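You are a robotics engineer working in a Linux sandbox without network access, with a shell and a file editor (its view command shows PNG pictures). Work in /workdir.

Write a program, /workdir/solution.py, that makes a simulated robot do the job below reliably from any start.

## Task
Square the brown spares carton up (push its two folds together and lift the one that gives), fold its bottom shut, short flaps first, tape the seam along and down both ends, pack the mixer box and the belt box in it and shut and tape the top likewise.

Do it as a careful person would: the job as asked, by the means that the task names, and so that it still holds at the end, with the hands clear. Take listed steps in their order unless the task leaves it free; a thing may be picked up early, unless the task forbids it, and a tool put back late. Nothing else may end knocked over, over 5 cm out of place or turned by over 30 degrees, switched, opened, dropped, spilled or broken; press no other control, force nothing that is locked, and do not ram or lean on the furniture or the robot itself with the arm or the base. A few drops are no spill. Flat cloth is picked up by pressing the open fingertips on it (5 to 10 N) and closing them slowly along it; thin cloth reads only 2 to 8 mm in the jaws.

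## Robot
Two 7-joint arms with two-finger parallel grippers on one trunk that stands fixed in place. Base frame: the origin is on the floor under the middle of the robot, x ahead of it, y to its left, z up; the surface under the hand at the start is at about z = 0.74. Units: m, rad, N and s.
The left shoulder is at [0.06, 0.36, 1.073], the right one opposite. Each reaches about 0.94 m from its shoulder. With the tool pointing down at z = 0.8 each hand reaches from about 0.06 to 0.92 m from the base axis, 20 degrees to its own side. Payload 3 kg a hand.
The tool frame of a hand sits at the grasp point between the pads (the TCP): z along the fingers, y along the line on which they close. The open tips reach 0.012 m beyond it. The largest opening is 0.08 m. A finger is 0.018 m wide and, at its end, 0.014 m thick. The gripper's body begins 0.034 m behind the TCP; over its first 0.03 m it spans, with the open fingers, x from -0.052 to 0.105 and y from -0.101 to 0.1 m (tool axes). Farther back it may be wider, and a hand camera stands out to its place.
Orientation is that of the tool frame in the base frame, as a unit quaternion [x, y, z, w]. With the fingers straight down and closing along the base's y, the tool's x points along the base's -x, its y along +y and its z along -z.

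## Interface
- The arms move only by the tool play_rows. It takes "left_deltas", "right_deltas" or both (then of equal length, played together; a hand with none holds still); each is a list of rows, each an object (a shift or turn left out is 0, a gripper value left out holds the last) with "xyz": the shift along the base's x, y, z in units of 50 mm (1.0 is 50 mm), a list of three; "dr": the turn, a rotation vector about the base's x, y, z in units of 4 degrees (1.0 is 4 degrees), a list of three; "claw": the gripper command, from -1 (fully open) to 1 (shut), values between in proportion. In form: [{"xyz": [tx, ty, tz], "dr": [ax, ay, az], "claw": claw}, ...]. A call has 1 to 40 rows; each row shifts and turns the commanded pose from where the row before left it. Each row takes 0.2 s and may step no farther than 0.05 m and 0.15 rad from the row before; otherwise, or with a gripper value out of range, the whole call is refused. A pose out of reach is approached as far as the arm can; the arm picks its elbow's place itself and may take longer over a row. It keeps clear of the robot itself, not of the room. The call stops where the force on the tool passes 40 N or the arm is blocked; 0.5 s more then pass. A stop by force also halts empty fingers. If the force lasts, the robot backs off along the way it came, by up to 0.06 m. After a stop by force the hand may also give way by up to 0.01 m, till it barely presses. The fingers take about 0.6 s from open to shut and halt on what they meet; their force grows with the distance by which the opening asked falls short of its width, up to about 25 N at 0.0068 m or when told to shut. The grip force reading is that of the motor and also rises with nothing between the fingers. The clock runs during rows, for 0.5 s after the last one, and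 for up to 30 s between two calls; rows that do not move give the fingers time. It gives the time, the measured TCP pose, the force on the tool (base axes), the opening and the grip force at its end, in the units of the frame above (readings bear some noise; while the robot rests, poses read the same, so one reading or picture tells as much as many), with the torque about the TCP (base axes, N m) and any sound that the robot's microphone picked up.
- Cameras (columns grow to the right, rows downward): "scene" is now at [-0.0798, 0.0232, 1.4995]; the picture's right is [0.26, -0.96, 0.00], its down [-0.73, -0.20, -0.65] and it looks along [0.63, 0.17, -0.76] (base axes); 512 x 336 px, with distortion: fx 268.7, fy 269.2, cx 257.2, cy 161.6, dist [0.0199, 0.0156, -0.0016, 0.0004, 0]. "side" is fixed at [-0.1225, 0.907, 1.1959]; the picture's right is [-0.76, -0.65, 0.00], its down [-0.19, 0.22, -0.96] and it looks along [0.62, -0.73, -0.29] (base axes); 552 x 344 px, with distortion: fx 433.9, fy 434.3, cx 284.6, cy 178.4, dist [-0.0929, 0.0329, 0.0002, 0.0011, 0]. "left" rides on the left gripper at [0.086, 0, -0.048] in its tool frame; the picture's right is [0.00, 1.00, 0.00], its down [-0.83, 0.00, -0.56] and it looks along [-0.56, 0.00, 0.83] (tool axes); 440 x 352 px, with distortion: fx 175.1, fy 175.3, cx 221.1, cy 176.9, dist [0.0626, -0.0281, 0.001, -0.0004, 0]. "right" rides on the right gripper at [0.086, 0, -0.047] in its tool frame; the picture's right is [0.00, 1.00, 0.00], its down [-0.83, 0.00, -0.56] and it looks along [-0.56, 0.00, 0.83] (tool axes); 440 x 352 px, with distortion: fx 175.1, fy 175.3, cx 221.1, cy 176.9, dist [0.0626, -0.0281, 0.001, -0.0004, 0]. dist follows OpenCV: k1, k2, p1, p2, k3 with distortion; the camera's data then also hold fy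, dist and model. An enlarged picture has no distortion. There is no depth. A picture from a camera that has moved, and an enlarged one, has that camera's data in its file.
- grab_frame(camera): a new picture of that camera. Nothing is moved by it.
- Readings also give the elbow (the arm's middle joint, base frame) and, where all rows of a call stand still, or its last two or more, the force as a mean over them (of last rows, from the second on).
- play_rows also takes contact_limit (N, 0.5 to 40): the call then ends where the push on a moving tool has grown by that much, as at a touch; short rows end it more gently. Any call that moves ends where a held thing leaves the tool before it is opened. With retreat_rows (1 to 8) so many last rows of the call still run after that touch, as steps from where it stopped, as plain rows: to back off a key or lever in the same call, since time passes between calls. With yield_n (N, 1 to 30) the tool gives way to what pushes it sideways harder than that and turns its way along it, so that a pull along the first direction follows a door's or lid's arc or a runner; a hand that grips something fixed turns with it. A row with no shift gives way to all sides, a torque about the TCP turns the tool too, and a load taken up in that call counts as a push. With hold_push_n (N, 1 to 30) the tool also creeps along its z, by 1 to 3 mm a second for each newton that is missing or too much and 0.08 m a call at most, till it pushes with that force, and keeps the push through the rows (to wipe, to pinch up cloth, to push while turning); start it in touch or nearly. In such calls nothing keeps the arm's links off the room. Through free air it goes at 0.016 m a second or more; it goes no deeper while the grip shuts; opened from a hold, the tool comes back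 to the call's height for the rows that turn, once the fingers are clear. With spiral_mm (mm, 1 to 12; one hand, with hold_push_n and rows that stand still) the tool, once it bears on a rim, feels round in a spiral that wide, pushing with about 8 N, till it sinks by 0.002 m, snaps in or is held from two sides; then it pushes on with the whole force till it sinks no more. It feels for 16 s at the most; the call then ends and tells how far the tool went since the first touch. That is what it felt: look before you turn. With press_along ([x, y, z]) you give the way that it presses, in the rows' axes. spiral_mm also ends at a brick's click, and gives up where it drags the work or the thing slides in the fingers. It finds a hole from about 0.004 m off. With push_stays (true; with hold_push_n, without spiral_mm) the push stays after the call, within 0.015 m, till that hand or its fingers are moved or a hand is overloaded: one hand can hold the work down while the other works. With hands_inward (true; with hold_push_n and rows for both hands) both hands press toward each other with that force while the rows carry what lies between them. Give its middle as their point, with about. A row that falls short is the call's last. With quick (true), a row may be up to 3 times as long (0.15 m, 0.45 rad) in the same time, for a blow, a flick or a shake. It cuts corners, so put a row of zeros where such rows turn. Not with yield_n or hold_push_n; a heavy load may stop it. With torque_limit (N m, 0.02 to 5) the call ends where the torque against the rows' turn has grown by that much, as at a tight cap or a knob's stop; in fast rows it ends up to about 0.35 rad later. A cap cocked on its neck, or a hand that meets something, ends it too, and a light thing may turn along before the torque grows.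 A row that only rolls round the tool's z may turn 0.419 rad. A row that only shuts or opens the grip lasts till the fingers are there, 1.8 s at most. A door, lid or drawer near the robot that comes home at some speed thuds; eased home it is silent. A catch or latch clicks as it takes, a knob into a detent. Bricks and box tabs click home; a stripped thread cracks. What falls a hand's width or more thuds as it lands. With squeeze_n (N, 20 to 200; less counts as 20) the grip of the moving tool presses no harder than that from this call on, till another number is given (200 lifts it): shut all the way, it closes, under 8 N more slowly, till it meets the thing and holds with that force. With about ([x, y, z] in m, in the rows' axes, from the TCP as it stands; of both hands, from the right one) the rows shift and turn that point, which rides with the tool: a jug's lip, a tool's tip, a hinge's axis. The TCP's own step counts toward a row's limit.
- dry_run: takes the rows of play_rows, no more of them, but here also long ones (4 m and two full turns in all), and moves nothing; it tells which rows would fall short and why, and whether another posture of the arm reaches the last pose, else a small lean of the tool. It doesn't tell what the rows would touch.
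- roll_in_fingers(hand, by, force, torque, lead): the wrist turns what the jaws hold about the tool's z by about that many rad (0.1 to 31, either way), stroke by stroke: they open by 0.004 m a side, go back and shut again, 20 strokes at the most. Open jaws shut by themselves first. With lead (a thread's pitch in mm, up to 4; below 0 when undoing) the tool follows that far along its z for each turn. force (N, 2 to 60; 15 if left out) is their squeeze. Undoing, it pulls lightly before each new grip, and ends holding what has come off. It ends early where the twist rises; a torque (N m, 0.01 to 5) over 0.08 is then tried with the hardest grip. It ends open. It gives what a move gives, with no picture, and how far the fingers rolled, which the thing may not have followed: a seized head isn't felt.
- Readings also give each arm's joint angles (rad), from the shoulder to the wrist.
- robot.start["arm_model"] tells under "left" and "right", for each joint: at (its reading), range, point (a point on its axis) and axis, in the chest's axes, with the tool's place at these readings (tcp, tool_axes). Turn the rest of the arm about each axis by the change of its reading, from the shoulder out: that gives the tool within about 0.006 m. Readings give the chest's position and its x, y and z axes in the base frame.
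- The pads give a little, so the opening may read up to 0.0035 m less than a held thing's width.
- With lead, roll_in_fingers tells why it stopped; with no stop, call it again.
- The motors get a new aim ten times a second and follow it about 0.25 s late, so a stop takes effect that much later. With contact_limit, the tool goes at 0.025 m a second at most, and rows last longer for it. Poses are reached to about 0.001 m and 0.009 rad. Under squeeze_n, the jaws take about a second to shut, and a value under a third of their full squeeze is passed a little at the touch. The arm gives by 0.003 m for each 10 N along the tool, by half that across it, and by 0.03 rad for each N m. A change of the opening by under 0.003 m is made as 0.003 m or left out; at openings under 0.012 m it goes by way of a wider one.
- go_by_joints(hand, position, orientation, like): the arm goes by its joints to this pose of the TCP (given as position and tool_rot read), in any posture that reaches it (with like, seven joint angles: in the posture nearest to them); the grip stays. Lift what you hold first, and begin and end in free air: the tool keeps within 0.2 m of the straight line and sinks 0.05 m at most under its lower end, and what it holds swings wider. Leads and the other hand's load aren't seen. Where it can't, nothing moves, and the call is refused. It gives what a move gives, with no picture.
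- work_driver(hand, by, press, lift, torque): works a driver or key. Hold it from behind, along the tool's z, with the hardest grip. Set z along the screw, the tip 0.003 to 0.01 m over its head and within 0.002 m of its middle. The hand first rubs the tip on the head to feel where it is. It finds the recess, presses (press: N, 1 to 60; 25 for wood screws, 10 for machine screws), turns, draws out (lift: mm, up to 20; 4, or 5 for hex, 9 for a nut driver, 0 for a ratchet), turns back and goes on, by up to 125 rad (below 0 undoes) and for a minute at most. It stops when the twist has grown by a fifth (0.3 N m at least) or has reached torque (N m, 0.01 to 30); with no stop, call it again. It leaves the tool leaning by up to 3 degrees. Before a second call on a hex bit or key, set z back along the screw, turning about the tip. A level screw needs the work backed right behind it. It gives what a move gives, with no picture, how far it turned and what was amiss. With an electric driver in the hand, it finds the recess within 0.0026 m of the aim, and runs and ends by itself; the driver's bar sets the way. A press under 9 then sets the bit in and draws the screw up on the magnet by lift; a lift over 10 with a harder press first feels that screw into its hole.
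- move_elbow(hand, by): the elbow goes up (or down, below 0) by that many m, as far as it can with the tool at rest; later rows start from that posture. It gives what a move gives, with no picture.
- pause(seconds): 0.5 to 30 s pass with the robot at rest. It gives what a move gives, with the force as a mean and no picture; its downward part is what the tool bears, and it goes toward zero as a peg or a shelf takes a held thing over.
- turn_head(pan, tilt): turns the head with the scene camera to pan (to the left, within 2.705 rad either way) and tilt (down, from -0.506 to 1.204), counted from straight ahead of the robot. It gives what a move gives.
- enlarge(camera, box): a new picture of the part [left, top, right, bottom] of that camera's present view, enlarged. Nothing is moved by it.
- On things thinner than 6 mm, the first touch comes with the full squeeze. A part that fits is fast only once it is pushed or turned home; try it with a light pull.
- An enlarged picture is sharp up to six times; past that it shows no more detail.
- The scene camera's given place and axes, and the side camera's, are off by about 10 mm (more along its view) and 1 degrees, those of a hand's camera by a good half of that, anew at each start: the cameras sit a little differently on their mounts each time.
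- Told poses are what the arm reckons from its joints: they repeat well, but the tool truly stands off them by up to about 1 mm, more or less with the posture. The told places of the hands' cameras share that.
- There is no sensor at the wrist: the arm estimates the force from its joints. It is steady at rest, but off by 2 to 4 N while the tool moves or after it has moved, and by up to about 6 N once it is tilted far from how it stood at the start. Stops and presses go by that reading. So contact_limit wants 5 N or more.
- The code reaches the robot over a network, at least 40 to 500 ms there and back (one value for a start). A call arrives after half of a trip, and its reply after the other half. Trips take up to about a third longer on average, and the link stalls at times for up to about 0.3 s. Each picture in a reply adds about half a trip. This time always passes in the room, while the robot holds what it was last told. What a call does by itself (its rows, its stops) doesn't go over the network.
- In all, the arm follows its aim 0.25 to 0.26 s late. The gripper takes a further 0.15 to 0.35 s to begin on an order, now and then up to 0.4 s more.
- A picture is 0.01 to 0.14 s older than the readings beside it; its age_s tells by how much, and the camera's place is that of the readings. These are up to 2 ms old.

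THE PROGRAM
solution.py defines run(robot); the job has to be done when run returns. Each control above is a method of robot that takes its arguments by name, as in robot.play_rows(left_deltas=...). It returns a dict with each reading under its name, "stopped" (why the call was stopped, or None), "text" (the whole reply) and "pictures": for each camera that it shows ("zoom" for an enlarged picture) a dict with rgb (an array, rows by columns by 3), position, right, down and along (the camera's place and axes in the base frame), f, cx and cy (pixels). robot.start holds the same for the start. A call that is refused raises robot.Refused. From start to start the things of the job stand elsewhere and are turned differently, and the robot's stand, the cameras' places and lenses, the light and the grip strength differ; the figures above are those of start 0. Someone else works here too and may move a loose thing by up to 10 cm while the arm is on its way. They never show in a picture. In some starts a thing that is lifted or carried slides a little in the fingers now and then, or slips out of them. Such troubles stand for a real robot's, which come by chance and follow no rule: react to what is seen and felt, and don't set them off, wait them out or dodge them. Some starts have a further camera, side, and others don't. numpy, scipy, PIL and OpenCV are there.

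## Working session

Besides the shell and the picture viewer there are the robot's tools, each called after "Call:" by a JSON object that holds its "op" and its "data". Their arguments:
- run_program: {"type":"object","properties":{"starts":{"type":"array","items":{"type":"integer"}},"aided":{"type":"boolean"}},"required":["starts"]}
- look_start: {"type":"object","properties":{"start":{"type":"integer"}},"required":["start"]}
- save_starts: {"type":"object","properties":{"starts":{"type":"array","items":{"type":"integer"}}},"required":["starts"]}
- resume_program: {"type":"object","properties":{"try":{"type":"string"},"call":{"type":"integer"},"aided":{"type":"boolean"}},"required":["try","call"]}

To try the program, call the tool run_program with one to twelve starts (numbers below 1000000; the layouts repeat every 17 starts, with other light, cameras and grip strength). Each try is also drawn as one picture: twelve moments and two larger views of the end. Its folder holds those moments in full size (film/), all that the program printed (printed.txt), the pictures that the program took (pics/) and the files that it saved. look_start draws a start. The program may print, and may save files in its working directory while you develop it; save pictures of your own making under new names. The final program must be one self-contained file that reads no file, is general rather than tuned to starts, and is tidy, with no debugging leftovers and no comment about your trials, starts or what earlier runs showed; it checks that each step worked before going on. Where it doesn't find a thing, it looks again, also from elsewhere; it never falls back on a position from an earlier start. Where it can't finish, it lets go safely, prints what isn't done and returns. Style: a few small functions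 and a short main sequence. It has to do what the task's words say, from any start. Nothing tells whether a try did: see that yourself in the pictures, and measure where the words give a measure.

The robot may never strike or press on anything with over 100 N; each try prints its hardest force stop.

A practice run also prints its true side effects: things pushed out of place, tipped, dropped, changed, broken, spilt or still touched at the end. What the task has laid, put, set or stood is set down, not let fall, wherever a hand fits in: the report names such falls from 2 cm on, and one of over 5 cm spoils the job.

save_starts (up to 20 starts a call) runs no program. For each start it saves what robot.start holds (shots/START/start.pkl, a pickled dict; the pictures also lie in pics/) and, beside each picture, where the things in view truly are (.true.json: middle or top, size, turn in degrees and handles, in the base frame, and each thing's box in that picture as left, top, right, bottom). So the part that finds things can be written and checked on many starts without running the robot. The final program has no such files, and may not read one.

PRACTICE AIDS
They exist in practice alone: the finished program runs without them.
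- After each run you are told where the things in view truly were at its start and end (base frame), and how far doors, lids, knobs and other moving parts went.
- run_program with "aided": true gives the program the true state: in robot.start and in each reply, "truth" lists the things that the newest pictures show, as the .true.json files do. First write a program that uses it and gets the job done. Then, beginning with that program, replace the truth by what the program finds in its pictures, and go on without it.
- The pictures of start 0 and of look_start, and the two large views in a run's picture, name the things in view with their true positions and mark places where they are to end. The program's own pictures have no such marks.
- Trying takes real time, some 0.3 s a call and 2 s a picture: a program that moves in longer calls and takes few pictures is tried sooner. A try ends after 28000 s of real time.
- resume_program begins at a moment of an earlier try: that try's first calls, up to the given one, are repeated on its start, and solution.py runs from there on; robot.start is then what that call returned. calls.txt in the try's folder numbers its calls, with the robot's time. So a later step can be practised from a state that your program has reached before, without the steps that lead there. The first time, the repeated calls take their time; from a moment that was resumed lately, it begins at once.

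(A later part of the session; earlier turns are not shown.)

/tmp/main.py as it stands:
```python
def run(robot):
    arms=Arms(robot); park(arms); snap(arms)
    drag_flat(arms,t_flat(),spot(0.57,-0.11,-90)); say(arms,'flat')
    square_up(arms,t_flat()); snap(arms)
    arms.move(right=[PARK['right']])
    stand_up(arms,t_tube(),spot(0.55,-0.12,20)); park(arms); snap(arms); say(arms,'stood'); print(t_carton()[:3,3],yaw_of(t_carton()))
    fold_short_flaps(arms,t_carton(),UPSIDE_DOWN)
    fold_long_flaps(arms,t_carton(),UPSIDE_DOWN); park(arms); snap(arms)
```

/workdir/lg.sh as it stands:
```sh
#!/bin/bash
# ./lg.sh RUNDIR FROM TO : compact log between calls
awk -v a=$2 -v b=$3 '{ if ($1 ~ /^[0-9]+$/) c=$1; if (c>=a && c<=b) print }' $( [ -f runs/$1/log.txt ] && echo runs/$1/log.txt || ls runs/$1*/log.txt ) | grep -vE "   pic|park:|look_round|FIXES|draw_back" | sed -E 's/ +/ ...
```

```bash
cd /workdir && sed -n 1,330p skills.py
```

```text
# Making room

def reach(hand, pose):
    return np.hypot(pose[0, 3] - 0.06, pose[1, 3] - (0.36 if hand == "left" else -0.36))


def free_table(worker, *movable):
    """A test of whether a patch of the table is bare, but for these things."""
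    view = worker.look("scene")
    free = view.mask("table")
    for seen in movable:
        free |= cv2.dilate(view.silhouette(seen.thing.parts, seen.pose), np.ones((7, 7)))
    return lambda pose, xs, ys: view.mean(free, [block(xs, ys, [0])], pose) > 0.995


def pick(worker, hand, thing, pose, hold, width):
    """Grips a loose thing, `hold` being the tool's pose in its frame. Returns where the thing was."""
    worker.move(gap=0.08, settle=1, **{hand: [raised(pose @ hold, 0.3), raised(pose @ hold, 0.1)]})
    pose = worker.confirm(thing, pose, hand)
    worker.move(touch=8, settle=1, **{hand: [raised(pose @ hold, 0.08), pose @ hold]})
    if distance(worker.pose(hand), pose @ hold) > 0.005:
        raise Trouble("the fingers met the " + thing.name)
    worker.grip(hand, width)
    return pose


def carry(worker, hand, thing, pose, goal, hold, width):
    """Takes a thing to another place, low over the table."""
    pose = pick(worker, hand, thing, pose, hold, width)
    worker.move(step=0.02, **{hand: [shift(z=0.047) @ T @ hold for T in [pose] + way_between(pose, goal)]})
    worker.set_down(hand, goal @ hold, 0.08)
    worker.park()


def set_aside(worker, thing, line):
    """Takes a box to the left of the line."""
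    seen = worker.find(thing)
    if seen.pose[1, 3] > line:
        return
    pose, free = seen.pose, free_table(worker, seen)
    hand, bearing, yaw, lean = ("left", 110, 90, 0) if reach("left", pose) < 0.77 else ("right", 200, 270, 15)
    goals = [spot(x, line + y, yaw) for x in np.arange(0.34, 0.73, 0.02) for y in (0.06, 0.04, 0.02, 0.1, 0.14)]
    goals = [goal for goal in goals if reach(hand, goal) < 0.75 and free(goal, both_ways(thing.size[0] / 2 + 0.01), both_ways(0.07))]
    if not goals:
        raise Trouble("there is no room for the " + thing.name)
    goal = min(goals, key=lambda T: abs(T[0, 3] - pose[0, 3]) + 2 * abs(T[1, 3] - line - 0.06))
    if hand == "right":
        worker.move(left=[shift(-0.05, 0.38) @ PARK["left"]])
    carry(worker, hand, thing, facing(pose, bearing), goal, tips(0, 0, thing.size[2] - 0.02, 0, lean), thing.size[1])


def drag_flat(worker, flat, goal):
    """Slides the flat carton toward the goal under the fingertips of both hands."""
    start = facing(flat, -60)
    change = np.clip(wrap(yaw_of(goal) - yaw_of(flat)), -135 - yaw_of(start), 15 - yaw_of(start))
    way, press = way_between(start, spot(*goal[:2, 3], yaw_of(start) + change)), lambda z: tips(-0.12, 0, z, 180)
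    worker.both(start, [press(0.12), press(0.06)], gap=0.06)
    worker.confirm(FLAT, flat)
    worker.both(start, [press(0.018)], step=0.02)
    worker.both(start, [press(0.0045)], step=0.004, settle=2)
    worker.both(way, [press(0.0045)], step=0.015, swing=0.06, settle=2)
    worker.both(way[-1], [press(0.1)])
    worker.park()


def make_room(worker):
    """Chooses where to work, clear of the gun and of what stands behind, and takes the flat carton there."""
    worker.park()
    flat = worker.find_flat()
    gun_side = (GUN.corners @ worker.find(GUN).pose.T)[:, 1].max()
    boxes = sorted(map(worker.find, (MIXER, BELT)), key=lambda seen: -seen.pose[1, 3])
    free, y = free_table(worker, flat, *boxes), max(-0.11, gun_side + 0.15)
    x = next((x for x in np.arange(0.555, 0.46, -0.005) if free(spot(x, y, 0), (0, 0.245), both_ways(0.12))), 0.46)
    worker.places["carton"] = spot(x, y, -10)
    goal = spot(min(0.55, x + 0.065), max(-0.13, gun_side + 0.235), -90)
    for seen in boxes:
        persist(worker, set_aside, seen.thing, goal[1, 3] + 0.31)
    for _ in range(5):
        if distance(flat.pose, goal) < 0.02 and abs(wrap(yaw_of(flat.pose) + 90)) < 5:
            return flat
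        drag_flat(worker, flat.pose, goal)
        flat = worker.find_flat()
    raise Trouble("the flat carton does not slide")


# Squaring up and turning the carton

def square_up(worker, flat):
    """Pushes the two folds together, lifts the one that gives, and bends the carton past square so that it rests square."""
    base = flat.pose @ shift(-(LENGTH + WIDTH) / 2)

    def stop(inward, z=0.0015):
        return base @ tips(inward - 0.009, 0, z, 180)

    def behind(angle):
        return stop(0.002 - max(0, 0.043 - 0.059 / np.tan(np.radians(angle))))

    def lifter(angle, inward=0.0, lean=0.0, press=0.0):
        c, s = cs(angle)
        fold = shift(LENGTH + (WIDTH - press) * c - inward, 0, CARD + (WIDTH - press) * s)
        return base @ fold @ tips(0, 0, 0, 0, -lean) @ shift(0.009 + 0.003 * min(1, angle / 60), 0, 0.007 if angle else 0.0015)

    beside = lifter(0, -0.012)
    worker.move(left=[stop(-0.012, 0.12), stop(-0.012, 0.05)], right=[raised(beside, 0.13), raised(beside, 0.06)], gap=0.06)
    worker.confirm(FLAT, flat.pose)
    worker.move(left=[stop(-0.012, 0.018)], right=[shift(z=0.017) @ beside], step=0.02)
    worker.move(left=[stop(-0.012), stop(0.012)], right=[beside, lifter(0, 0.012)], step=0.004, settle=2)
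    stages = [(7, 0.012, 0), (12, 0.008, 0), (20, 0.005, 0), (28, 0.003, 5), (36, 0.002, 10), (45, 0.002, 15)]
    worker.move(left=[stop(inward) for _, inward, _ in stages], right=[lifter(*stage) for stage in stages], step=0.005)
    stages = [(52, 20, 0), (60, 25, 0), (70, 32, 0), (80, 40, 0.001), (85, 45, 0.002), (90, 45, 0.004)]
    worker.move(left=[behind(angle) for angle, _, _ in stages],
                right=[lifter(angle, 0.002, lean, press) for angle, lean, press in stages], step=0.006, settle=2)
    worker.move(left=[stop(-0.05, 0.008), stop(-0.06, 0.05), stop(-0.19, 0.15)])
    worker.move(right=[lifter(angle, 0, 45, 0.005) for angle in (95, 102, 110, 118, 125, 130, 135)], step=0.008)
    worker.call("pause", seconds=15)
    back = [(130, 0.005), (125, 0.005), (118, 0.004), (110, 0.003), (102, 0.002), (95, 0), (90, -0.004), (88, -0.02), (88, -0.08)]
    worker.move(right=[lifter(angle, min(0, press / 2), 45, press) for angle, press in back], step=0.01)


def swing_up(worker, carton, yaw, lean):
    """Stands the lying carton on its far end, at the work place, by its upper near flap."""
    lying, (_, long, high) = carton.pose, carton.thing.size
    hold = shift(0, 0.016 - long / 2, (high - CARD) / 2) @ turn(X, -90) @ turn(Z, 180) @ turn(Y, -lean)
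    grasp = lying @ shift(z=high / 2) @ hold
    worker.move(left=[shift(z=0.08) @ grasp @ shift(z=-0.06), grasp @ shift(z=-0.045)], gap=0.05)
    worker.confirm(carton.thing, lying)
    worker.move(left=[grasp], step=0.02)
    worker.grip("left", CARD)
    across, way = step_between(lying, worker.places["carton"])[0], []
    for k in np.linspace(0, 1, 10):
        c, s = cs(90 * k)
        middle = shift(*(k * across)) @ lying @ shift(z=0.015 + (long * s + high * c) / 2)
        way.append(middle @ turn(Z, k * (yaw - yaw_of(lying))) @ turn(X, -90 * k) @ hold)
    worker.move(left=way, step=0.025, swing=0.1, settle=2)
    worker.set_down("left", shift(z=-0.015) @ way[-1], 0.05)
    worker.move(left=[shift(z=0.08) @ way[-1]])


def lay_on_end(worker, carton):
    """Gives the carton a quarter turn between the two hands, its taped bottom going to the far side."""
    long, high = LENGTH + 2 * CARD, UPSIDE_DOWN + CARD

    def hand(side, angle, out, up=0.0):
        c, s = cs(angle)
        middle = carton.pose @ shift(z=up + (high * c + long * s) / 2) @ turn(Y, angle)
        return middle @ shift(-0.05, 0, 0.055) @ turn(Y, -40) @ tips(0, side * (WIDTH / 2 + CARD + out), 0, -side * 90, -87)

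    def play(way, **options):
        worker.move(left=[hand(1, *q) for q in way], right=[hand(-1, *q) for q in way], **options)

    play([(0, 0.06, 0.12), (0, 0.04)], gap=0.04)
    worker.confirm(carton.thing, carton.pose)
    play([(0, 0.018)])
    play([(0, -0.003)], step=0.004, settle=2)
    play([(angle, -0.003, 0.01) for angle in range(0, 91, 10)], step=0.015, swing=0.08, settle=2)
    play([(90, -0.003)], step=0.004)
    play([(90, 0.02)], step=0.008)
    play([(90, 0.05, 0.03), (90, 0.06, 0.12)])


def shunt(worker, carton, rim, goal):
    """Slides the carton to the goal, the open fingers astride two opposite corners."""
    def corner(out, up=0.0):
        return shift(0.003 - END, WIDTH / 2 + CARD) @ turn(Z, 135) @ tips(out - 0.0315, 0, rim - 0.015 + up, 0, 20)

    way = way_between(carton.pose, goal)
    worker.both(carton.pose, [corner(0.03, 0.12)], gap=0.08)
    worker.confirm(carton.thing, carton.pose)
    worker.both(carton.pose, [corner(0.03)])
    worker.both(carton.pose, [corner(0.002)], step=0.005, settle=2)
    worker.both(way, [corner(0.002)], step=0.01, swing=0.05, settle=2)
    worker.both(goal, [corner(0.025)], step=0.008)
    worker.both(goal, [corner(0.025, 0.1)])
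    worker.park()


# Flaps

def on_flap(crease, angle, along, lean, pad, face=1):
    """Where the fingertips' middle is, (outward, up), when they touch a flap `along` from its crease."""
    c, s = cs(angle)
    off = face * (pad * abs(cs(angle + lean)[0]) + (CARD if face > 0 else 0))
    return crease[0] - along * s + off * c, crease[1] + along * c + off * s


def on_long_flap(rim, angle, lean, face, off=0.0, up=0.0):
    y, z = on_flap((WIDTH / 2, rim), angle, 0.053, lean, 0.009, face)
    return tips(0, y + off, z + up, 90, lean)


def fold_short_flaps(worker, carton, rim):
    """Bends both far into the carton, so that they spring back to level."""
    lean, frame = 12, carton.pose @ turn(Z, 180)

    def push(angle, out=0.0, up=0.0):
        x, z = on_flap((LENGTH / 2, rim - 0.004), angle, np.interp(angle, [10, 75], [0.064, 0.042]), lean, 0.007)
        return shift(x + out, 0, z + up) @ turn(Y, lean) @ shift(0.047) @ tips(0, 0, 0, 270)

    worker.both(frame, [push(0, 0.015, 0.05)], gap=0.08)
    worker.confirm(carton.thing, carton.pose)
    worker.both(frame, [push(0, 0.015)] + [push(angle) for angle in range(0, 91, 10)], step=0.01)
    worker.both(frame, [push(angle) for angle in (105, 120, 135, 148, 158)], step=0.008)
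    worker.call("pause", seconds=5)
    worker.both(frame, [push(angle) for angle in (135, 110, 90)] + [push(80, 0.005, 0.01), push(80, 0.02, 0.11)], step=0.015)


def fold_long_flaps(worker, carton, rim):
    def push(angle, off=0.0, up=0.0):
        return on_long_flap(rim, angle, np.interp(angle, [-50, 0], [50, 32]), 1, off, up)

    start = carton.thing.usual[-1]
    worker.both(carton.pose, [push(start, 0.04, 0.09)], gap=0.06)
    worker.confirm(carton.thing, carton.pose)
    worker.both(carton.pose, [push(start, 0.04)])
    worker.both(carton.pose, [push(angle) for angle in np.linspace(start, 78, 9)], step=0.01, swing=0.08)
    worker.both(carton.pose, [push(94)], step=0.002)
    worker.call("pause", seconds=20)
    worker.both(carton.pose, [push(angle) for angle in (75, 60, 45)] + [push(30, 0.01), push(30, 0.02, 0.1)], step=0.015)


def spread_long_flaps(worker, carton):
    def push(angle, off=0.0, up=0.0):
        return on_long_flap(UPRIGHT, -angle, 22, -1, off, up)

    worker.both(carton.pose, [push(0, -0.018, 0.09)], gap=0.06)
    worker.confirm(carton.thing, carton.pose)
    worker.both(carton.pose, [push(0, -0.018)] + [push(angle) for angle in range(0, 106, 15)], step=0.01)
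    worker.call("pause", seconds=3)
    worker.both(carton.pose, [push(angle) for angle in (80, 55, 35)] + [push(25, 0, 0.1)], step=0.015)


# Packing

def pack(worker, carton, thing, floor):
    """Sets a box across the middle of the carton, `floor` over the table."""
    hold = tips(0, 0, thing.size[2] - 0.014, 0, -12)
    pose = pick(worker, "left", thing, facing(worker.find(thing).pose, 110), hold, thing.size[1])
    goal = carton.pose @ shift(z=floor) @ turn(Z, 90) @ hold
    over = shift(z=0.205 - floor) @ goal
    worker.move(left=[shift(z=0.205) @ pose @ hold, over], settle=2)
    worker.confirm(carton.thing, carton.pose)
    worker.set_down("left", goal, 0.075)
    worker.move(left=[over], step=0.02)


# Taping

GRIP_AT, HANDLE = 0.055, 0.022      # how far along the gun's handle it is held, and the handle's width
GUN_HOLD, TAIL = tips(GRIP_AT, 0, 0.015, 180), 0.046


def handle_line(worker):
    """How the gun's handle lies in the jaws, from its width under the right hand's camera: its angle and its depth."""
    view, rows = worker.look("right"), np.arange(80, 225)
    middle = int(view.middle[0])
    patches = cv2.connectedComponents(np.uint8(view.tint[rows, :, 0] > 0.65), connectivity=4)[1]
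    handle = cv2.dilate(np.uint8(patches == max(1, np.median(patches[:, middle]))), np.ones((1, 9)))
    rise = handle * cv2.GaussianBlur(np.gradient(view.light[rows, :, 0] - view.light[rows, :, 1], axis=1), (0, 0), 1)
    widths = np.polyval(siegelslopes(middle + rise[:, middle:].argmin(1) - rise[:, :middle].argmax(1), rows), rows)
    if widths.min() < 0.2 * view.f:
        raise Trouble("the gun is not in the hand")
    points = np.array([0 * rows, rows - view.middle[1], 0 * rows + view.f, widths / HANDLE]) * HANDLE / widths
    x, _, z, _ = np.linalg.solve(worker.pose("right"), view.frame() @ points)
    slope, depth = np.polyfit(x, z, 1)
    return np.array([-np.degrees(np.arctan(slope)), depth])


class Roller:
    """Moves the gun by the place of its roller, x along and z over the seam. The handle leans in the way of travel.
    The arm and the grip give, so the roller presses by being sent deeper than the card."""
    RADIUS = 0.0105

    def __init__(self, worker, lid):
        self.worker, self.lid, self.gap = worker, lid, worker.now["right_finger_gap"]
        self.length, self.sag, self.slide = 0.235 - GRIP_AT, 0.0, 0.0

    def in_tool(self):
        return shift(z=self.slide) @ turn(Y, self.sag) @ shift(-self.length, -0.0345)

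    def at(self, x, z, lean):
        roller = self.lid @ shift(x, 0, z) @ turn(Y, -lean) @ turn(X, -90) @ turn(Z, -90)
        return roller @ np.linalg.inv(self.in_tool())

    def place(self):
        """The roller's x and z, and the handle's lean."""
        T = np.linalg.solve(self.lid, self.worker.pose("right") @ self.in_tool())
        return T[0, 3], T[2, 3], np.degrees(np.arctan2(-T[0, 0], T[2, 0]))

    def go(self, *places, step=0.003, **options):
        self.worker.move(right=[self.at(*place) for place in places], step=step, **options)

    def far(self, z, depth):
        return END + self.RADIUS - depth, z, -3

    def top(self, x, lean=-5):
        return x, self.RADIUS - 0.005, lean

    def near(self, z, depth, lean=70):
        return depth - END - self.RADIUS, z, lean

    def roll(self, wall, start, end, depths):
        """Rolls along a wall, starting anew and harder till the tape is heard to pay out."""
        for depth in depths:
            self.go(wall(start, -0.007), step=0.015)
            self.worker.sounds = ""
            self.go(wall(start, depth), wall(end, depth + 0.1 * abs(end - start)))
            if "rip" in self.worker.sounds:
                self.worker.sounds = ""
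                return depth
            self.go(wall(end, -0.007), step=0.008)
        raise Trouble("the tape does not stick")

    def check(self):
        """A snagged gun twists and so forces the jaws apart."""
        if self.worker.now["right_finger_gap"] > self.gap + 0.0015:
            raise Trouble("the roller is snagged")
        if "snap" in self.worker.sounds:
            raise Trouble("the tape has parted")

    def feel_top(self, x):
        """Presses on the seam and learns the gun's length from it."""
        for _ in range(4):
            self.check()
            self.go(self.top(x), settle=2)
            off = self.place()[1] - self.RADIUS
            self.length += off
            if abs(off) < 0.0012:
                return
```

```bash
cd /workdir && sed -n 331,800p skills.py; cat main.py; cat aid.py; cat mk.sh
```

```text
        raise Trouble("the roller does not meet the carton")

    def cut(self):
        """Tips the gun till its blade parts the tape."""
        self.go(self.near(0.004 - TAIL, 0.008, 52), step=0.008)
        for lean in range(47, 30, -3):
            c, s = cs(90 - lean)
            self.go(self.near(0.004 - TAIL, 0.0085 - max(0, 0.0255 * s - 0.013 * c - 0.012), lean), swing=0.03, settle=1)
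            if "snap" in self.worker.sounds:
                return
        raise Trouble("the blade does not cut")

    def leave(self):
        """Takes the gun off the wall and up, which also tears tape that is not cut."""
        x, z, lean = self.place()
        x = np.sign(x) * (END + 0.03) if z < 0 else x
        self.worker.attempt(self.go, (x, z, lean), step=0.005)
        self.worker.attempt(self.go, (x + 0.005, 0.07, lean), (np.clip(x, -0.05, 0.1), 0.11, 0), step=0.03)


def run_tape(worker, roller):
    """The left hand holds the long flaps down while the gun runs up the far end, along the seam and down the near end."""
    clamp, steady = roller.lid @ tips(-0.06, 0, 0, 180, 12), roller.lid @ tips(0.02, 0.06, 0, 90, 35)
    roller.go((END + 0.027, 0.1, 0), (END + 0.027, 0.02, 0), step=0.04)
    worker.move(left=[shift(z=0.06) @ PARK["left"], shift(z=0.122) @ clamp, shift(z=0.057) @ clamp], gap=0.065)
    worker.move(left=[shift(z=-0.005) @ clamp], step=0.008, settle=2)
    depth = roller.roll(roller.far, -TAIL, 0.01 - TAIL, (0.01, 0.012, 0.015))
    roller.go(roller.far(-0.002, depth + 0.005), step=0.004)
    roller.go((END - 0.003, 0.007, -4), (END - 0.001, 0.016, -5), (END - 0.012, 0.016, -5), (END - 0.018, 0.011, -5))
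    roller.feel_top(END - 0.022)
    roller.go(roller.top(0.07), step=0.005)
    roller.check()
    worker.move(left=[shift(z=0.062) @ clamp, shift(z=0.065) @ steady, shift(z=0.015) @ steady], step=0.03)
    worker.move(left=[shift(z=-0.002) @ steady], step=0.004, settle=2)
    roller.go(roller.top(0.003 - END, 0), step=0.006)
    roller.check()
    roller.go((-END - 0.008, 0.0055, 0), (-END - 0.017, 0.002, 10), (-END - 0.017, -0.005, 40), step=0.006)
    roller.roll(roller.near, -0.01, 0.004 - TAIL, (0.005, 0.008, 0.012))
    roller.cut()


def tape_seam(worker, carton, rim):
    """Sets the carton where the right arm can follow its seam, and tapes it."""
    x, y = worker.places["carton"][:2, 3]
    goal = spot(min(0.555, x + 0.05), y, np.interp(x, [0.46, 0.505], [26, 22]))
    if distance(carton.pose, goal) > 0.015 or abs(yaw_of(carton.pose) - yaw_of(goal)) > 4:
        shunt(worker, carton, rim, goal)
        carton = worker.find_carton(standing(rim, 88, 65, play=35))
    home = worker.places.setdefault("gun", pick(worker, "right", GUN, worker.find(GUN).pose, GUN_HOLD, HANDLE))
    roller, line = Roller(worker, carton.pose @ shift(z=rim + CARD)), handle_line(worker)
    worker.taken_at["right"] = home @ GUN_HOLD
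    worker.move(right=[raised(worker.aim["right"], 0.26)], step=0.02)
    roller.go((0.05, 0.1, 0), step=0.02, swing=0.08, settle=2)
    roller.sag, roller.slide = handle_line(worker) - line
    if abs(roller.sag) > 8 or abs(roller.slide) > 0.008:
        raise Trouble("the gun has slid in the fingers")
    worker.confirm(carton.thing, carton.pose)
    try:
        run_tape(worker, roller)
    finally:
        roller.leave()
    worker.let_go()


def return_gun(worker):
    """Sees to it that the gun lies where it was taken from."""
    home, pose = worker.places["gun"], worker.find(GUN).pose
    if distance(pose @ GUN_HOLD, home @ GUN_HOLD) > 0.025 or abs(wrap(yaw_of(pose) - yaw_of(home))) > 12:
        carry(worker, "right", GUN, pose, home, GUN_HOLD, HANDLE)
    del worker.places["gun"]


# The job

# A mark is (cameras, part of the carton, paint, least share). A step in one go is done anew after any trouble.
Step = namedtuple("Step", "name action result marks in_one_go", defaults=[(), False])


def persist(worker, action, *arguments):
    for tries_left in (2, 1, 0):
        try:
            return action(worker, *arguments)
        except Trouble as trouble:
            print("Trouble:", trouble)
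            worker.let_go()
            if not tries_left:
                raise


def achieve(worker, carton, step):
    """Does the step till the carton is seen to be as it should."""
    for _ in range(6):
        either, counts = (step.result, carton.thing), True
        try:
            step.action(worker, carton)
            worker.park()
        except Trouble as trouble:
            print("Trouble:", trouble)
            worker.let_go()
            either, counts = either if step.marks else either[::-1], not step.in_one_go
        carton = persist(worker, Worker.find_carton, *either)
        if counts and carton.thing is step.result and all(showing(carton, *mark) > share for *mark, share in step.marks):
            return carton
    raise Trouble("it keeps failing")


def shutting(end, rim, long):
    """The steps that shut one end, its long flaps standing at the angle `long`."""
    strip, top = both_ways(0.01), rim + CARD
    tape = [(["scene", *HANDS], block(both_ways(END - 0.01), strip, [top]), "tape", 0.8),
            (["scene"], block([-END], strip, [top - 0.03, top - 0.01]), "tape", 0.6),
            (["left"], block([END], strip, [top - 0.03, top - 0.01]), "tape", 0.4)]
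    return [Step("fold the %s's short flaps" % end, partial(fold_short_flaps, rim=rim), standing(rim, 88, long)),
            Step("fold the %s's long flaps" % end, partial(fold_long_flaps, rim=rim), standing(rim, 88, 50)),
            Step("tape the " + end, partial(tape_seam, rim=rim), standing(rim, 90, 90), tape, in_one_go=True)]


def packing(thing, floor):
    mark = HANDS, thing.corners @ (shift(z=floor) @ turn(Z, 90)).T, thing.paints[0], 0.05
    return Step("pack the " + thing.name, partial(pack, thing=thing, floor=floor), standing(UPRIGHT, 0, -58), [mark])


def steps():
    return [Step("square the carton up", square_up, TUBE),
            Step("stand it bottom up", partial(swing_up, yaw=-10, lean=0), standing(UPSIDE_DOWN, 0, 0)),
            *shutting("bottom", UPSIDE_DOWN, 0),
            Step("lay it on its end", lay_on_end, ON_END),
            Step("stand it upright", partial(swing_up, yaw=-100, lean=20), standing(UPRIGHT, 0, 0)),
            Step("spread the long flaps", spread_long_flaps, standing(UPRIGHT, 0, -58)),
            packing(MIXER, 2 * CARD),
            packing(BELT, 2 * CARD + MIXER.size[2]),
            *shutting("top", UPRIGHT, -58)]


def run(robot):
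    worker, left = Worker(robot), steps()
    try:
        carton = persist(worker, make_room)
        while left:
            carton = achieve(worker, carton, left[0])
            if "gun" in worker.places:
                persist(worker, return_gun)
            left.pop(0)
        print("The carton is packed, shut and taped.")
    except Trouble as trouble:
        worker.let_go()
        print("Not done (%s): %s." % (trouble, "; ".join(step.name for step in left)))


# ---- development logging ----
import sys, time
np.set_printoptions(precision=3, suppress=True, linewidth=200)
TRUTH, LOG, COUNT = {}, open('log.txt', 'w', buffering=1), {'calls': 0, 'pic': 0}
def log(*a): print(*a, file=LOG)
_print = print
def print(*a, **k):
    _print(*a, **k)
    if not k: _print('#', COUNT['calls'], *a, file=LOG)
short_name = lambda t: t['name'].replace('brown spares carton', '').strip() or 'carton'
def state(now):
    T = {short_name(t): t for t in now.get('truth') or []}
    ab = lambda n: ''.join(w[0] for w in n.split()).replace('bbf', 'Bb').replace('btf', 'Bt')
    a = ' '.join('%s=%d' % (ab(n), t['now']) for n, t in sorted(T.items()) if 'now' in t and abs(t['now']) >= 1.5 and n not in ('back wall', 'right wall'))
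    c = T.get('carton'); return a + ('' if c is None else ' %s y%d t%d' % (c['centre'], c['yaw'], c['tilt']))
def in_hand(w):
    g = [t for t in w.now.get('truth') or [] if t['name'] == 'red tape gun']
    if not g or not 0.019 < w.now['right_finger_gap'] < 0.03: return ''
    c, h = (np.linalg.solve(w.pose('right'), [*p, 1])[:3] * 1e3 for p in (g[0]['centre'], g[0]['handles'][0]))
    d = c - h
    return 'GUN h%s sag%.1f tw%.1f' % (h.round().astype(int), np.degrees(np.arctan2(d[2], -d[0])), np.degrees(np.arctan2(d[1], -d[0])) - 10.6)
_call = Arms.call
def _call2(self, control, **k):
    COUNT['calls'] += 1
    reply = _call(self, control, **k)
    for t in reply.get('truth') or []: TRUTH[short_name(t)] = t
    if control in ('enlarge', 'grab_frame'): log(COUNT['calls'], '   pic', k.get('camera')); return reply
    f = sys._getframe(1)
    while f.f_code.co_name in ('move', 'both', 'go', 'play', 'press', 'jaws', 'attempt') and f.f_back: f = f.f_back
    n = self.now
    log(COUNT['calls'], '%s:%d' % (f.f_code.co_name, f.f_lineno), control if control != 'play_rows' else '', 't%.0f' % n['time_s'],
        *['%s%s F%s g%.1f' % (h[0].upper(), np.array(n[h + '_position']), np.array(n[h + '_force']).round().astype(int), n[h + '_finger_gap'] * 1e3) for h in HANDS if h + '_deltas' in k],
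        reply.get('heard') or '', '|', in_hand(self), state(n), ('STOP ' + reply['stopped'][8:100]) if reply.get('stopped') else '', ' '.join(l for l in reply['text'].split('\n') if 'short' in l)[-260:])
    return reply
Arms.call = _call2
def true_pose(thing):
    if thing is GUN: g = TRUTH['red tape gun']; return spot(*g['handles'][0][:2], g['yaw'])
    if thing in (MIXER, BELT): g = TRUTH[thing.name]; return spot(*g['centre'][:2], g['yaw'])
    c = TRUTH['carton']
    if thing is FLAT: return spot(*c['centre'][:2], c['yaw']) @ shift(0.075)
    if thing is TUBE: return spot(*c['centre'][:2], c['yaw'])
    if thing is ON_END: raise KeyError
    return spot(*(np.array(c['centre'][:2]) + TRUTH['back wall']['centre'][:2]) / 2, wrap(c['yaw'], 180))
_fit = fit
def fit(thing, views, guess, fixes=None):
    seen = _fit(thing, views, guess, fixes); s = Seen(thing, fit.last[0], 0, 0, 0, 0)
    try: D = np.linalg.inv(true_pose(thing)) @ s.pose; e = 'err(%.1f %.1f %.1f)' % (D[0, 3] * 1e3, D[1, 3] * 1e3, wrap(yaw_of(D), 180))
    except KeyError: e = ''
    log('      fit', thing.name, ''.join(v.camera[0] for v in views), 'OK' if seen else 'NO', s.pose[:2, 3], '%.1f' % yaw_of(s.pose), fit.last[1].round().astype(int), fit.note, e)
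    if fixes: log('      FIXES', {c: [round(float(x), 5) for x in v] for c, v in fixes.items()})
    return seen
_achieve = achieve
_showing, _handle = showing, handle_line
def showing(*a):
    r = _showing(*a); log('      mark', a[1], a[3], round(r, 2)); return r
def handle_line(w):
    H = _handle(w); log('      handle slope %.1f depth %.1f grip %.0f' % (H[0], H[1] * 1e3, w.now['right_finger_force'])); return H
def achieve(worker, carton, step):
    log('=====', step.name, 'after call', COUNT['calls'], 'PLACES', {k: [round(float(x), 4) for x in (*T[:2, 3], yaw_of(T))] for k, T in worker.places.items()})
    return _achieve(worker, carton, step)
def sizes(robot):
    robot.start['pictures'] = {c: {'rgb': np.zeros(s)} for c, s in dict(scene=(336, 512), left=(352, 440), right=(352, 440)).items()}
def resume(robot, fixes, places, first, last=99):
    sizes(robot); worker, left = Worker(robot), steps()
    worker.fixes.update({c: np.array(v) for c, v in fixes.items()}); worker.places.update({k: spot(*v) for k, v in places.items()})
    worker.park()
    carton = worker.find_carton(left[first - 1].result if first else FLAT)
    for step in left[first:last + 1]:
        carton = achieve(worker, carton, step)
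    return worker, carton
#!/bin/bash
# ./mk.sh : logging build ; ./mk.sh - <<E ... : logging build with own run ; ./mk.sh final
cd /workdir
if [ "$1" = final ]; then cat core.py eyes.py skills.py main.py | grep -v "fit.note" > solution.py
elif [ "$1" = - ]; then cat core.py eyes.py skills.py aid.py - > solution.py
else cat core.py eyes.py skills.py main.py aid.py > solution.py; fi
python3 -m py_compile solution.py && python3 -m pyflakes solution.py 2>/dev/null
```

```bash
cd /workdir && cat lt.sh sm.sh; ./lt.sh runs/071_start67 232 250 260; echo ......; ./lt.sh runs/071_start67 356 372 260
```

```text
#!/bin/bash
# ./lt.sh RUN FROM TO [width]: log without flap angles that are as expected
./lg.sh $1 $2 $3 700 | sed -E 's/(Bb|fbf|lbf|rbf|Bt|ftf|ltf|rtf)=(88|89|90|91) //g; s/ lw=(87|88)//; s/ g[0-9.]+ R/ R/; s/ t90//; s/; the commanded.*//' | cut -c1-${4:-170}
#!/bin/bash
# ./sm.sh RUN : one summary per start
for d in runs/$1*; do echo "== $d: $(grep -c '^[0-9]' $d/log.txt) calls; steps $(grep -c ===== $d/log.txt)"; grep -E '^# |=====' $d/log.txt | awk '/^=====/{s=$0; sub(/ after call.*/,"",s); sub(/===== /,"",s); next} {print "  [" s "] " substr($0,1,150)}' | head -${2:-8}; done
......ls: cannot access 'runs/runs/071_start67*/log.txt': No such file or directory
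ls: cannot access 'runs/runs/071_start67*/log.txt': No such file or directory
```

```bash
cd /workdir && grep -h "drag_flat" runs/06[0-9]_start*/log.txt runs/071_start*/log.txt | cut -c1-200 | head -90
```

```text
47 drag_flat:554  t91 L[0.544 0.012 0.811] F[ 0 -1  1] g60.0 R[ 0.773 -0.049  0.811] F[ 0  0 -1] g60.0  |  lw=2 [0.586, -0.001, 0.742] y-15 t0  
49 drag_flat:556  t93 L[0.544 0.012 0.769] F[0 0 0] g60.0 R[ 0.773 -0.049  0.77 ] F[-1  1  1] g60.0  |  lw=2 [0.586, -0.001, 0.742] y-15 t0  
50 drag_flat:557  t95 L[0.544 0.011 0.762] F[-4  3 12] g60.0 R[ 0.774 -0.048  0.765] F[-7 -2 15] g60.3  |  lw=2 [0.587, -0.002, 0.742] y-14 t0  
51 drag_flat:558  t101 L[0.553 0.147 0.761] F[ 4 -1 12] g59.5 R[ 0.554 -0.092  0.765] F[ 6 -2 17] g58.8  |  lw=2 [0.553, 0.098, 0.742] y-89 t0  
52 drag_flat:559  t103 L[0.551 0.149 0.85 ] F[ 0  0 -1] g60.0 R[ 0.548 -0.092  0.851] F[-1  0 -2] g60.0  |  lw=2 [0.552, 0.098, 0.742] y-89 t0  
47 drag_flat:554  t81 L[ 0.418 -0.023  0.814] F[0 0 0] g59.8 R[ 0.462 -0.26   0.812] F[ 1  2 -1] g60.1  |  lw=2 [0.428, -0.067, 0.742] y-80 t0  
49 drag_flat:556  t84 L[ 0.418 -0.023  0.77 ] F[ 0 -1  1] g59.8 R[ 0.461 -0.259  0.77 ] F[1 2 1] g60.1  |  lw=2 [0.428, -0.067, 0.742] y-80 t0  
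50 drag_flat:557  t86 L[ 0.419 -0.022  0.762] F[-4  2 13] g59.8 R[ 0.461 -0.259  0.764] F[-2  1 18] g60.5  |  lw=2 [0.428, -0.067, 0.742] y-80 t0  
51 drag_flat:558  t90 L[ 0.549 -0.011  0.762] F[-6  0 11] g59.8 R[ 0.548 -0.251  0.764] F[-5 -1 17] g60.1  |  lw=2 [0.548, -0.056, 0.742] y-90 t0  
52 drag_flat:559  t91 L[ 0.55  -0.009  0.852] F[ 0 -1  0] g59.8 R[ 0.549 -0.251  0.851] F[2 3 0] g60.1  |  lw=2 [0.549, -0.056, 0.742] y-90 t0  
64 drag_flat:554  t128 L[ 0.59  -0.11   0.813] F[-1 -1  1] g60.1 R[ 0.632 -0.349  0.813] F[-1 -1  0] g59.9  |  lw=2 [0.599, -0.154, 0.742] y-80 t0  
66 drag_flat:556  t130 L[ 0.59 -0.11  0.77] F[0 0 1] g60.1 R[ 0.631 -0.348  0.771] F[0 1 0] g59.9  |  lw=2 [0.599, -0.154, 0.742] y-80 t0  
67 drag_flat:557  t133 L[ 0.59  -0.11   0.762] F[-3  3 11] g60.1 R[ 0.631 -0.349  0.765] F[-6  1 16] g59.9  |  lw=2 [0.599, -0.154, 0.742] y-80 t0  
68 drag_flat:558  t137 L[ 0.55  -0.012  0.762] F[ 3 -2  8] g59.6 R[ 0.554 -0.255  0.765] F[ 3 -7 18] g58.9  |  lw=2 [0.554, -0.058, 0.742] y-90 t0  
69 drag_flat:559  t139 L[ 0.55  -0.009  0.851] F[ 0  0 -1] g60.1 R[ 0.55  -0.251  0.852] F[1 2 0] g59.9  |  lw=2 [0.554, -0.058, 0.742] y-90 t0  
48 drag_flat:554  t89 L[ 0.375 -0.075  0.813] F[0 1 0] g59.7 R[ 0.36  -0.314  0.812] F[0 0 1] g60.0  |  lw=2 [0.374, -0.119, 0.742] y-94 t0  
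50 drag_flat:556  t91 L[ 0.375 -0.074  0.77 ] F[-1  1  0] g59.7 R[ 0.36  -0.313  0.77 ] F[1 0 1] g60.0  |  lw=2 [0.374, -0.119, 0.742] y-94 t0  
51 drag_flat:557  t93 L[ 0.376 -0.074  0.762] F[-3  8 14] g59.7 R[ 0.361 -0.314  0.764] F[-5  0 26] g60.0  |  lw=2 [0.375, -0.119, 0.742] y-94 t0  
52 drag_flat:558  t97 L[ 0.549 -0.012  0.762] F[-4  0 10] g60.0 R[ 0.551 -0.251  0.764] F[-8 -5 19] g60.0  |  lw=2 [0.546, -0.058, 0.742] y-90 t0  
53 drag_flat:559  t99 L[ 0.549 -0.011  0.852] F[0 1 1] g59.7 R[ 0.551 -0.25   0.852] F[ 1 -1  1] g60.0  |  lw=2 [0.546, -0.058, 0.742] y-90 t0  
47 drag_flat:557  t89 L[0.541 0.011 0.813] F[ 0  1 -1] g60.0 R[ 0.773 -0.049  0.812] F[0 0 1] g60.0  |  lw=2 [0.586, -0.001, 0.742] y-15 t0  
49 drag_flat:559  t91 L[0.541 0.011 0.771] F[1 0 0] g60.0 R[ 0.773 -0.049  0.77 ] F[-2  0  2] g60.0  |  lw=2 [0.586, -0.001, 0.742] y-15 t0  
50 drag_flat:560  t93 L[0.541 0.011 0.762] F[-2  1  8] g60.0 R[ 0.774 -0.049  0.765] F[-5 -3 15] g59.7  |  lw=2 [0.587, -0.002, 0.742] y-14 t0  
51 drag_flat:561  t99 L[0.552 0.147 0.762] F[ 2  1 10] g59.7 R[ 0.555 -0.093  0.765] F[ 6 -3 18] g58.9  |  lw=2 [0.554, 0.098, 0.742] y-89 t0  
52 drag_flat:562  t100 L[0.549 0.149 0.852] F[ 1  1 -1] g60.0 R[ 0.55  -0.092  0.851] F[0 1 1] g60.0  |  lw=2 [0.553, 0.098, 0.742] y-89 t0  
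27 drag_flat:557  t26 L[0.584 0.009 0.812] F[ 0  2 -3] g59.8 R[ 0.585 -0.231  0.812] F[-1 -1 -1] g59.8  |  lw=2 [0.585, -0.035, 0.742] y-90 t0  
29 drag_flat:559  t28 L[0.585 0.009 0.771] F[ 1  0 -1] g59.8 R[ 0.584 -0.23   0.77 ] F[-1  0 -1] g59.8  |  lw=2 [0.585, -0.035, 0.742] y-90 t0  
30 drag_flat:560  t30 L[0.585 0.009 0.762] F[-4  3 11] g60.2 R[ 0.585 -0.23   0.764] F[-6  0 14] g60.5  |  lw=2 [0.585, -0.035, 0.742] y-90 t0  
31 drag_flat:561  t32 L[ 0.555 -0.009  0.762] F[ 4  3 10] g59.2 R[ 0.554 -0.248  0.764] F[ 4  3 14] g58.8  |  lw=2 [0.556, -0.053, 0.742] y-90 t0  
32 drag_flat:562  t34 L[ 0.551 -0.01   0.852] F[-2  1 -3] g59.8 R[ 0.549 -0.249  0.852] F[-2  0 -1] g59.8  |  lw=2 [0.555, -0.053, 0.742] y-90 t0  
37 drag_flat:557  t66 L[0.64  0.054 0.812] F[-1  1  0] g59.8 R[ 0.668 -0.184  0.812] F[ 0 -1  0] g60.1  |  lw=2 [0.646, 0.01, 0.742] y-83 t0  
39 drag_flat:559  t69 L[0.64  0.055 0.77 ] F[0 1 2] g59.8 R[ 0.668 -0.184  0.77 ] F[ 0 -1  2] g60.1  |  lw=2 [0.646, 0.01, 0.742] y-83 t0  
40 drag_flat:560  t71 L[0.64  0.054 0.762] F[-5  5 10] g59.8 R[ 0.668 -0.184  0.765] F[-5 -3 16] g60.5  |  lw=2 [0.646, 0.01, 0.742] y-83 t0  
41 drag_flat:561  t74 L[0.553 0.053 0.762] F[ 4  2 10] g59.4 R[ 0.553 -0.186  0.765] F[ 6 -1 18] g59.0  |  lw=2 [0.559, 0.009, 0.742] y-91 t0  
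42 drag_flat:562  t76 L[0.549 0.054 0.852] F[ 1  1 -2] g59.8 R[ 0.548 -0.187  0.852] F[ 0 -3  1] g60.1  |  lw=2 [0.559, 0.008, 0.742] y-91 t0  
47 drag_flat:557  t73 L[ 0.586 -0.087  0.812] F[-1  0  1] g59.9 R[ 0.504 -0.312  0.811] F[0 0 1] g60.0  |  lw=2 [0.571, -0.13, 0.742] y-109 t0  
49 drag_flat:559  t74 L[ 0.585 -0.088  0.769] F[1 2 2] g59.9 R[ 0.504 -0.313  0.77 ] F[-1  1 -1] g60.0  |  lw=2 [0.571, -0.13, 0.742] y-109 t0  
50 drag_flat:560  t76 L[ 0.586 -0.087  0.762] F[ 0  3 13] g59.9 R[ 0.504 -0.313  0.764] F[-6 -1 21] g60.0  |  lw=2 [0.571, -0.13, 0.742] y-109 t0  
51 drag_flat:561  t78 L[ 0.55  -0.013  0.762] F[-2 -2  9] g59.9 R[ 0.55  -0.253  0.765] F[ -2 -11  19] g59.9  |  lw=2 [0.551, -0.059, 0.742] y-90 t0  
52 drag_flat:562  t80 L[ 0.549 -0.01   0.851] F[-1  1 -1] g59.9 R[ 0.547 -0.249  0.851] F[ 1  0 -1] g60.0  |  lw=2 [0.55, -0.057, 0.742] y-90 t0  
37 drag_flat:557  t56 L[ 0.587 -0.089  0.811] F[3 1 1] g59.8 R[ 0.659 -0.318  0.811] F[-2 -2 -1] g59.9  |  lw=2 [0.598, -0.133, 0.742] y-72 t0  
39 drag_flat:559  t58 L[ 0.587 -0.088  0.77 ] F[3 2 0] g59.8 R[ 0.66  -0.318  0.769] F[-1  0 -2] g59.9  |  lw=2 [0.598, -0.133, 0.742] y-72 t0  
40 drag_flat:560  t60 L[ 0.586 -0.088  0.762] F[-1  4 11] g59.8 R[ 0.66  -0.318  0.764] F[-7 -1 15] g59.9  |  lw=2 [0.599, -0.133, 0.742] y-72 t0  
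41 drag_flat:561  t64 L[ 0.553 -0.011  0.762] F[ 3 -3 10] g59.6 R[ 0.554 -0.252  0.764] F[ 5 -7 18] g59.0  |  lw=2 [0.553, -0.059, 0.742] y-89 t0  
42 drag_flat:562  t65 L[ 0.55  -0.009  0.851] F[ 1  1 -2] g59.8 R[ 0.549 -0.25   0.851] F[-1 -1 -2] g59.9  |  lw=2 [0.552, -0.058, 0.742] y-89 t0  
37 drag_flat:557  t55 L[ 0.658 -0.06   0.811] F[ 0 -1 -1] g59.8 R[ 0.727 -0.29   0.812] F[-1  1  0] g59.8  |  lw=2 [0.67, -0.103, 0.742] y-73 t0  
39 drag_flat:559  t57 L[ 0.657 -0.06   0.769] F[ 0  0 -2] g59.8 R[ 0.726 -0.29   0.77 ] F[-1 -2  0] g59.8  |  lw=2 [0.67, -0.103, 0.742] y-73 t0  
40 drag_flat:560  t59 L[ 0.658 -0.06   0.762] F[-6  3 10] g59.8 R[ 0.727 -0.29   0.765] F[-7 -2 15] g59.8  |  lw=2 [0.67, -0.103, 0.742] y-72 t0  
41 drag_flat:561  t63 L[ 0.553 -0.011  0.762] F[ 4  0 10] g59.2 R[ 0.555 -0.251  0.764] F[ 7 -2 17] g59.2  |  lw=2 [0.556, -0.057, 0.742] y-89 t0  
42 drag_flat:562  t64 L[ 0.55  -0.009  0.851] F[ 0  0 -2] g59.8 R[ 0.549 -0.25   0.851] F[ 0  1 -1] g59.8  |  lw=2 [0.554, -0.056, 0.742] y-89 t0  
37 drag_flat:557  t51 L[ 0.585 -0.091  0.812] F[ 1 -1  1] g60.0 R[ 0.584 -0.329  0.812] F[-1 -1 -1] g60.0  |  lw=2 [0.585, -0.135, 0.742] y-90 t0  
39 drag_flat:559  t53 L[ 0.585 -0.09   0.77 ] F[-1  0  1] g60.0 R[ 0.584 -0.329  0.77 ] F[-1 -1 -2] g60.0  |  lw=2 [0.585, -0.135, 0.742] y-90 t0  
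40 drag_flat:560  t55 L[ 0.585 -0.09   0.762] F[-4  3 11] g59.7 R[ 0.585 -0.329  0.764] F[-6 -1 17] g60.2  |  lw=2 [0.585, -0.135, 0.742] y-90 t0  
41 drag_flat:561  t57 L[ 0.55  -0.013  0.762] F[ 3 -5 11] g59.5 R[ 0.553 -0.252  0.765] F[ 3 -9 16] g59.2  |  lw=2 [0.552, -0.059, 0.742] y-89 t0  
42 drag_flat:562  t58 L[ 0.549 -0.009  0.852] F[-3 -2  0] g60.0 R[ 0.549 -0.248  0.852] F[-1 -1 -1] g60.0  |  lw=2 [0.552, -0.057, 0.742] y-90 t0  
47 drag_flat:557  t91 L[ 0.517 -0.076  0.812] F[-1  0  1] g59.8 R[ 0.587 -0.302  0.813] F[-2  2  1] g60.0  |  lw=2 [0.531, -0.117, 0.742] y-73 t0  
49 drag_flat:559  t93 L[ 0.517 -0.075  0.77 ] F[-1  2  1] g59.8 R[ 0.588 -0.303  0.77 ] F[-1  1  0] g60.0  |  lw=2 [0.531, -0.117, 0.742] y-73 t0  
50 drag_flat:560  t95 L[ 0.517 -0.075  0.762] F[-3  6 12] g59.8 R[ 0.588 -0.302  0.764] F[-7  1 20] g60.0  |  lw=2 [0.531, -0.117, 0.742] y-73 t0  
51 drag_flat:561  t98 L[ 0.551 -0.013  0.761] F[-1 -3 11] g59.8 R[ 0.553 -0.252  0.765] F[ 3 -4 18] g59.7  |  lw=2 [0.553, -0.059, 0.742] y-90 t0  
52 drag_flat:562  t100 L[ 0.55  -0.01   0.852] F[-1  1  1] g59.8 R[ 0.549 -0.248  0.852] F[1 1 1] g60.0  |  lw=2 [0.552, -0.058, 0.742] y-90 t0  
27 drag_flat:560  t27 L[0.634 0.078 0.811] F[1 0 0] g60.0 R[ 0.724 -0.143  0.811] F[ 0  2 -2] g60.0  |  lw=2 [0.65, 0.036, 0.742] y-68 t0  
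29 drag_flat:562  t28 L[0.634 0.078 0.769] F[-1  0  0] g60.0 R[ 0.724 -0.144  0.769] F[1 2 1] g60.0  |  lw=2 [0.65, 0.036, 0.742] y-68 t0  
30 drag_flat:563  t30 L[0.634 0.079 0.762] F[-4  3 14] g60.0 R[ 0.725 -0.144  0.764] F[-2  0 16] g60.2  |  lw=2 [0.65, 0.036, 0.742] y-67 t0  
31 drag_flat:564  t34 L[0.554 0.005 0.763] F[ 6  4 12] g59.2 R[ 0.554 -0.233  0.765] F[ 7  7 17] g59.0  |  lw=2 [0.558, -0.039, 0.742] y-90 t0  
32 drag_flat:565  t36 L[0.551 0.005 0.85 ] F[ 0  0 -2] g60.0 R[ 0.55  -0.235  0.851] F[0 1 0] g60.0  |  lw=2 [0.557, -0.039, 0.742] y-90 t0  
60 drag_flat:560  t96 L[ 0.418 -0.022  0.813] F[-2  1  0] g60.0 R[ 0.462 -0.258  0.812] F[0 0 1] g60.0  |  lw=2 [0.428, -0.067, 0.742] y-80 t0  
62 drag_flat:562  t97 L[ 0.418 -0.022  0.77 ] F[0 1 2] g60.0 R[ 0.462 -0.258  0.771] F[-2  0  0] g60.0  |  lw=2 [0.428, -0.067, 0.742] y-80 t0  
63 drag_flat:563  t99 L[ 0.418 -0.021  0.762] F[-2  4 15] g60.0 R[ 0.462 -0.258  0.764] F[-6 -2 22] g60.2  |  lw=2 [0.428, -0.067, 0.742] y-80 t0  
64 drag_flat:564  t104 L[ 0.548 -0.011  0.762] F[-6  2 12] g59.7 R[ 0.55  -0.25   0.765] F[-8 -2 18] g60.5  |  lw=2 [0.547, -0.056, 0.742] y-90 t0  
65 drag_flat:565  t105 L[ 0.55  -0.01   0.851] F[1 1 1] g60.0 R[ 0.55  -0.25   0.851] F[ 0  0 -1] g60.0  |  lw=2 [0.547, -0.056, 0.742] y-90 t0  
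37 drag_flat:560  t51 L[ 0.549 -0.1    0.813] F[-1  0  1] g60.0 R[ 0.553 -0.34   0.813] F[ 2 -1  2] g60.0  |  lw=2 [0.548, -0.145, 0.742] y-88 t0  
39 drag_flat:562  t52 L[ 0.548 -0.099  0.77 ] F[-1  0  1] g60.0 R[ 0.554 -0.341  0.771] F[0 0 1] g60.0  |  lw=2 [0.548, -0.145, 0.742] y-88 t0  
40 drag_flat:563  t54 L[ 0.548 -0.1    0.762] F[-3  4 12] g59.7 R[ 0.553 -0.341  0.764] F[-5  0 19] g60.0  |  lw=2 [0.548, -0.145, 0.742] y-88 t0  
41 drag_flat:564  t56 L[ 0.55  -0.013  0.762] F[ 0 -5 11] g60.0 R[ 0.552 -0.254  0.764] F[  1 -11  20] g60.0  |  lw=2 [0.549, -0.059, 0.742] y-89 t0  
42 drag_flat:565  t58 L[ 0.549 -0.01   0.852] F[1 0 0] g60.0 R[ 0.55  -0.251  0.852] F[-1  0 -2] g60.0  |  lw=2 [0.549, -0.058, 0.742] y-89 t0  
38 drag_flat:560  t61 L[ 0.346 -0.009  0.813] F[ 0 -1  2] g59.8 R[ 0.395 -0.244  0.812] F[-1  1 -1] g60.1  |  lw=2 [0.356, -0.053, 0.742] y-78 t0  
40 drag_flat:562  t63 L[ 0.346 -0.009  0.771] F[-1  0  1] g59.8 R[ 0.395 -0.244  0.77 ] F[-1  0  1] g60.1  |  lw=2 [0.356, -0.053, 0.742] y-78 t0  
41 drag_flat:563  t65 L[ 0.346 -0.009  0.762] F[-4  3 18] g59.8 R[ 0.395 -0.244  0.764] F[-7 -2 23] g60.1  |  lw=2 [0.356, -0.053, 0.742] y-78 t0  
42 drag_flat:564  t69 L[ 0.549 -0.011  0.762] F[-7  2 12] g59.8 R[ 0.55  -0.249  0.764] F[-9 -2 19] g60.1  |  lw=2 [0.548, -0.055, 0.742] y-90 t0  
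43 drag_flat:565  t70 L[ 0.55  -0.009  0.852] F[-2  0  1] g59.8 R[ 0.55  -0.249  0.852] F[-2  0  0] g60.1  |  lw=2 [0.548, -0.055, 0.742] y-90 t0  
47 drag_flat:560  t78 L[ 0.53  -0.101  0.813] F[0 2 0] g59.8 R[ 0.529 -0.34   0.813] F[0 1 0] g60.1  |  lw=2 [0.531, -0.146, 0.742] y-90 t0  
49 drag_flat:562  t79 L[ 0.531 -0.101  0.77 ] F[ 0  1 -1] g59.8 R[ 0.529 -0.34   0.771] F[0 1 0] g60.1  |  lw=2 [0.531, -0.146, 0.742] y-90 t0  
50 drag_flat:563  t81 L[ 0.532 -0.1    0.762] F[-3  3 10] g59.8 R[ 0.53  -0.34   0.764] F[-6  0 18] g60.3  |  lw=2 [0.531, -0.146, 0.742] y-90 t0  
51 drag_flat:564  t84 L[ 0.55  -0.012  0.762] F[0 0 7] g60.1 R[ 0.552 -0.252  0.764] F[-2 -8 17] g60.1  |  lw=2 [0.551, -0.059, 0.742] y-90 t0  
52 drag_flat:565  t85 L[ 0.551 -0.009  0.852] F[ 1  2 -2] g59.8 R[ 0.55  -0.249  0.852] F[-1  0 -1] g60.1  |  lw=2 [0.551, -0.058, 0.742] y-90 t0  
120 drag_flat:560  t204 L[ 0.591 -0.112  0.813] F[1 0 0] g59.8 R[ 0.633 -0.346  0.813] F[-1  1  2] g59.8  |  lw=2 [0.599, -0.154, 0.742] y-80 t0  
122 drag_flat:562  t206 L[ 0.591 -0.112  0.771] F[ 1  1 -1] g59.8 R[ 0.633 -0.347  0.77 ] F[0 0 0] g59.8  |  lw=2 [0.599, -0.154, 0.742] y-80 t0  
123 drag_flat:563  t208 L[ 0.592 -0.112  0.762] F[-2  4  9] g60.2 R[ 0.633 -0.347  0.764] F[-4  0 16] g59.5  |  lw=2 [0.599, -0.154, 0.742] y-80 t0  
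124 drag_flat:564  t212 L[ 0.551 -0.012  0.762] F[ 4 -3  9] g59.5 R[ 0.553 -0.252  0.764] F[ 3 -6 18] g59.2  |  lw=2 [0.553, -0.057, 0.742] y-90 t0  
125 drag_flat:565  t214 L[ 0.55  -0.01   0.851] F[ 0 -2 -4] g59.8 R[ 0.55  -0.249  0.852] F[ 0  0 -1] g59.8  |  lw=2 [0.552, -0.056, 0.742] y-90 t0  
```

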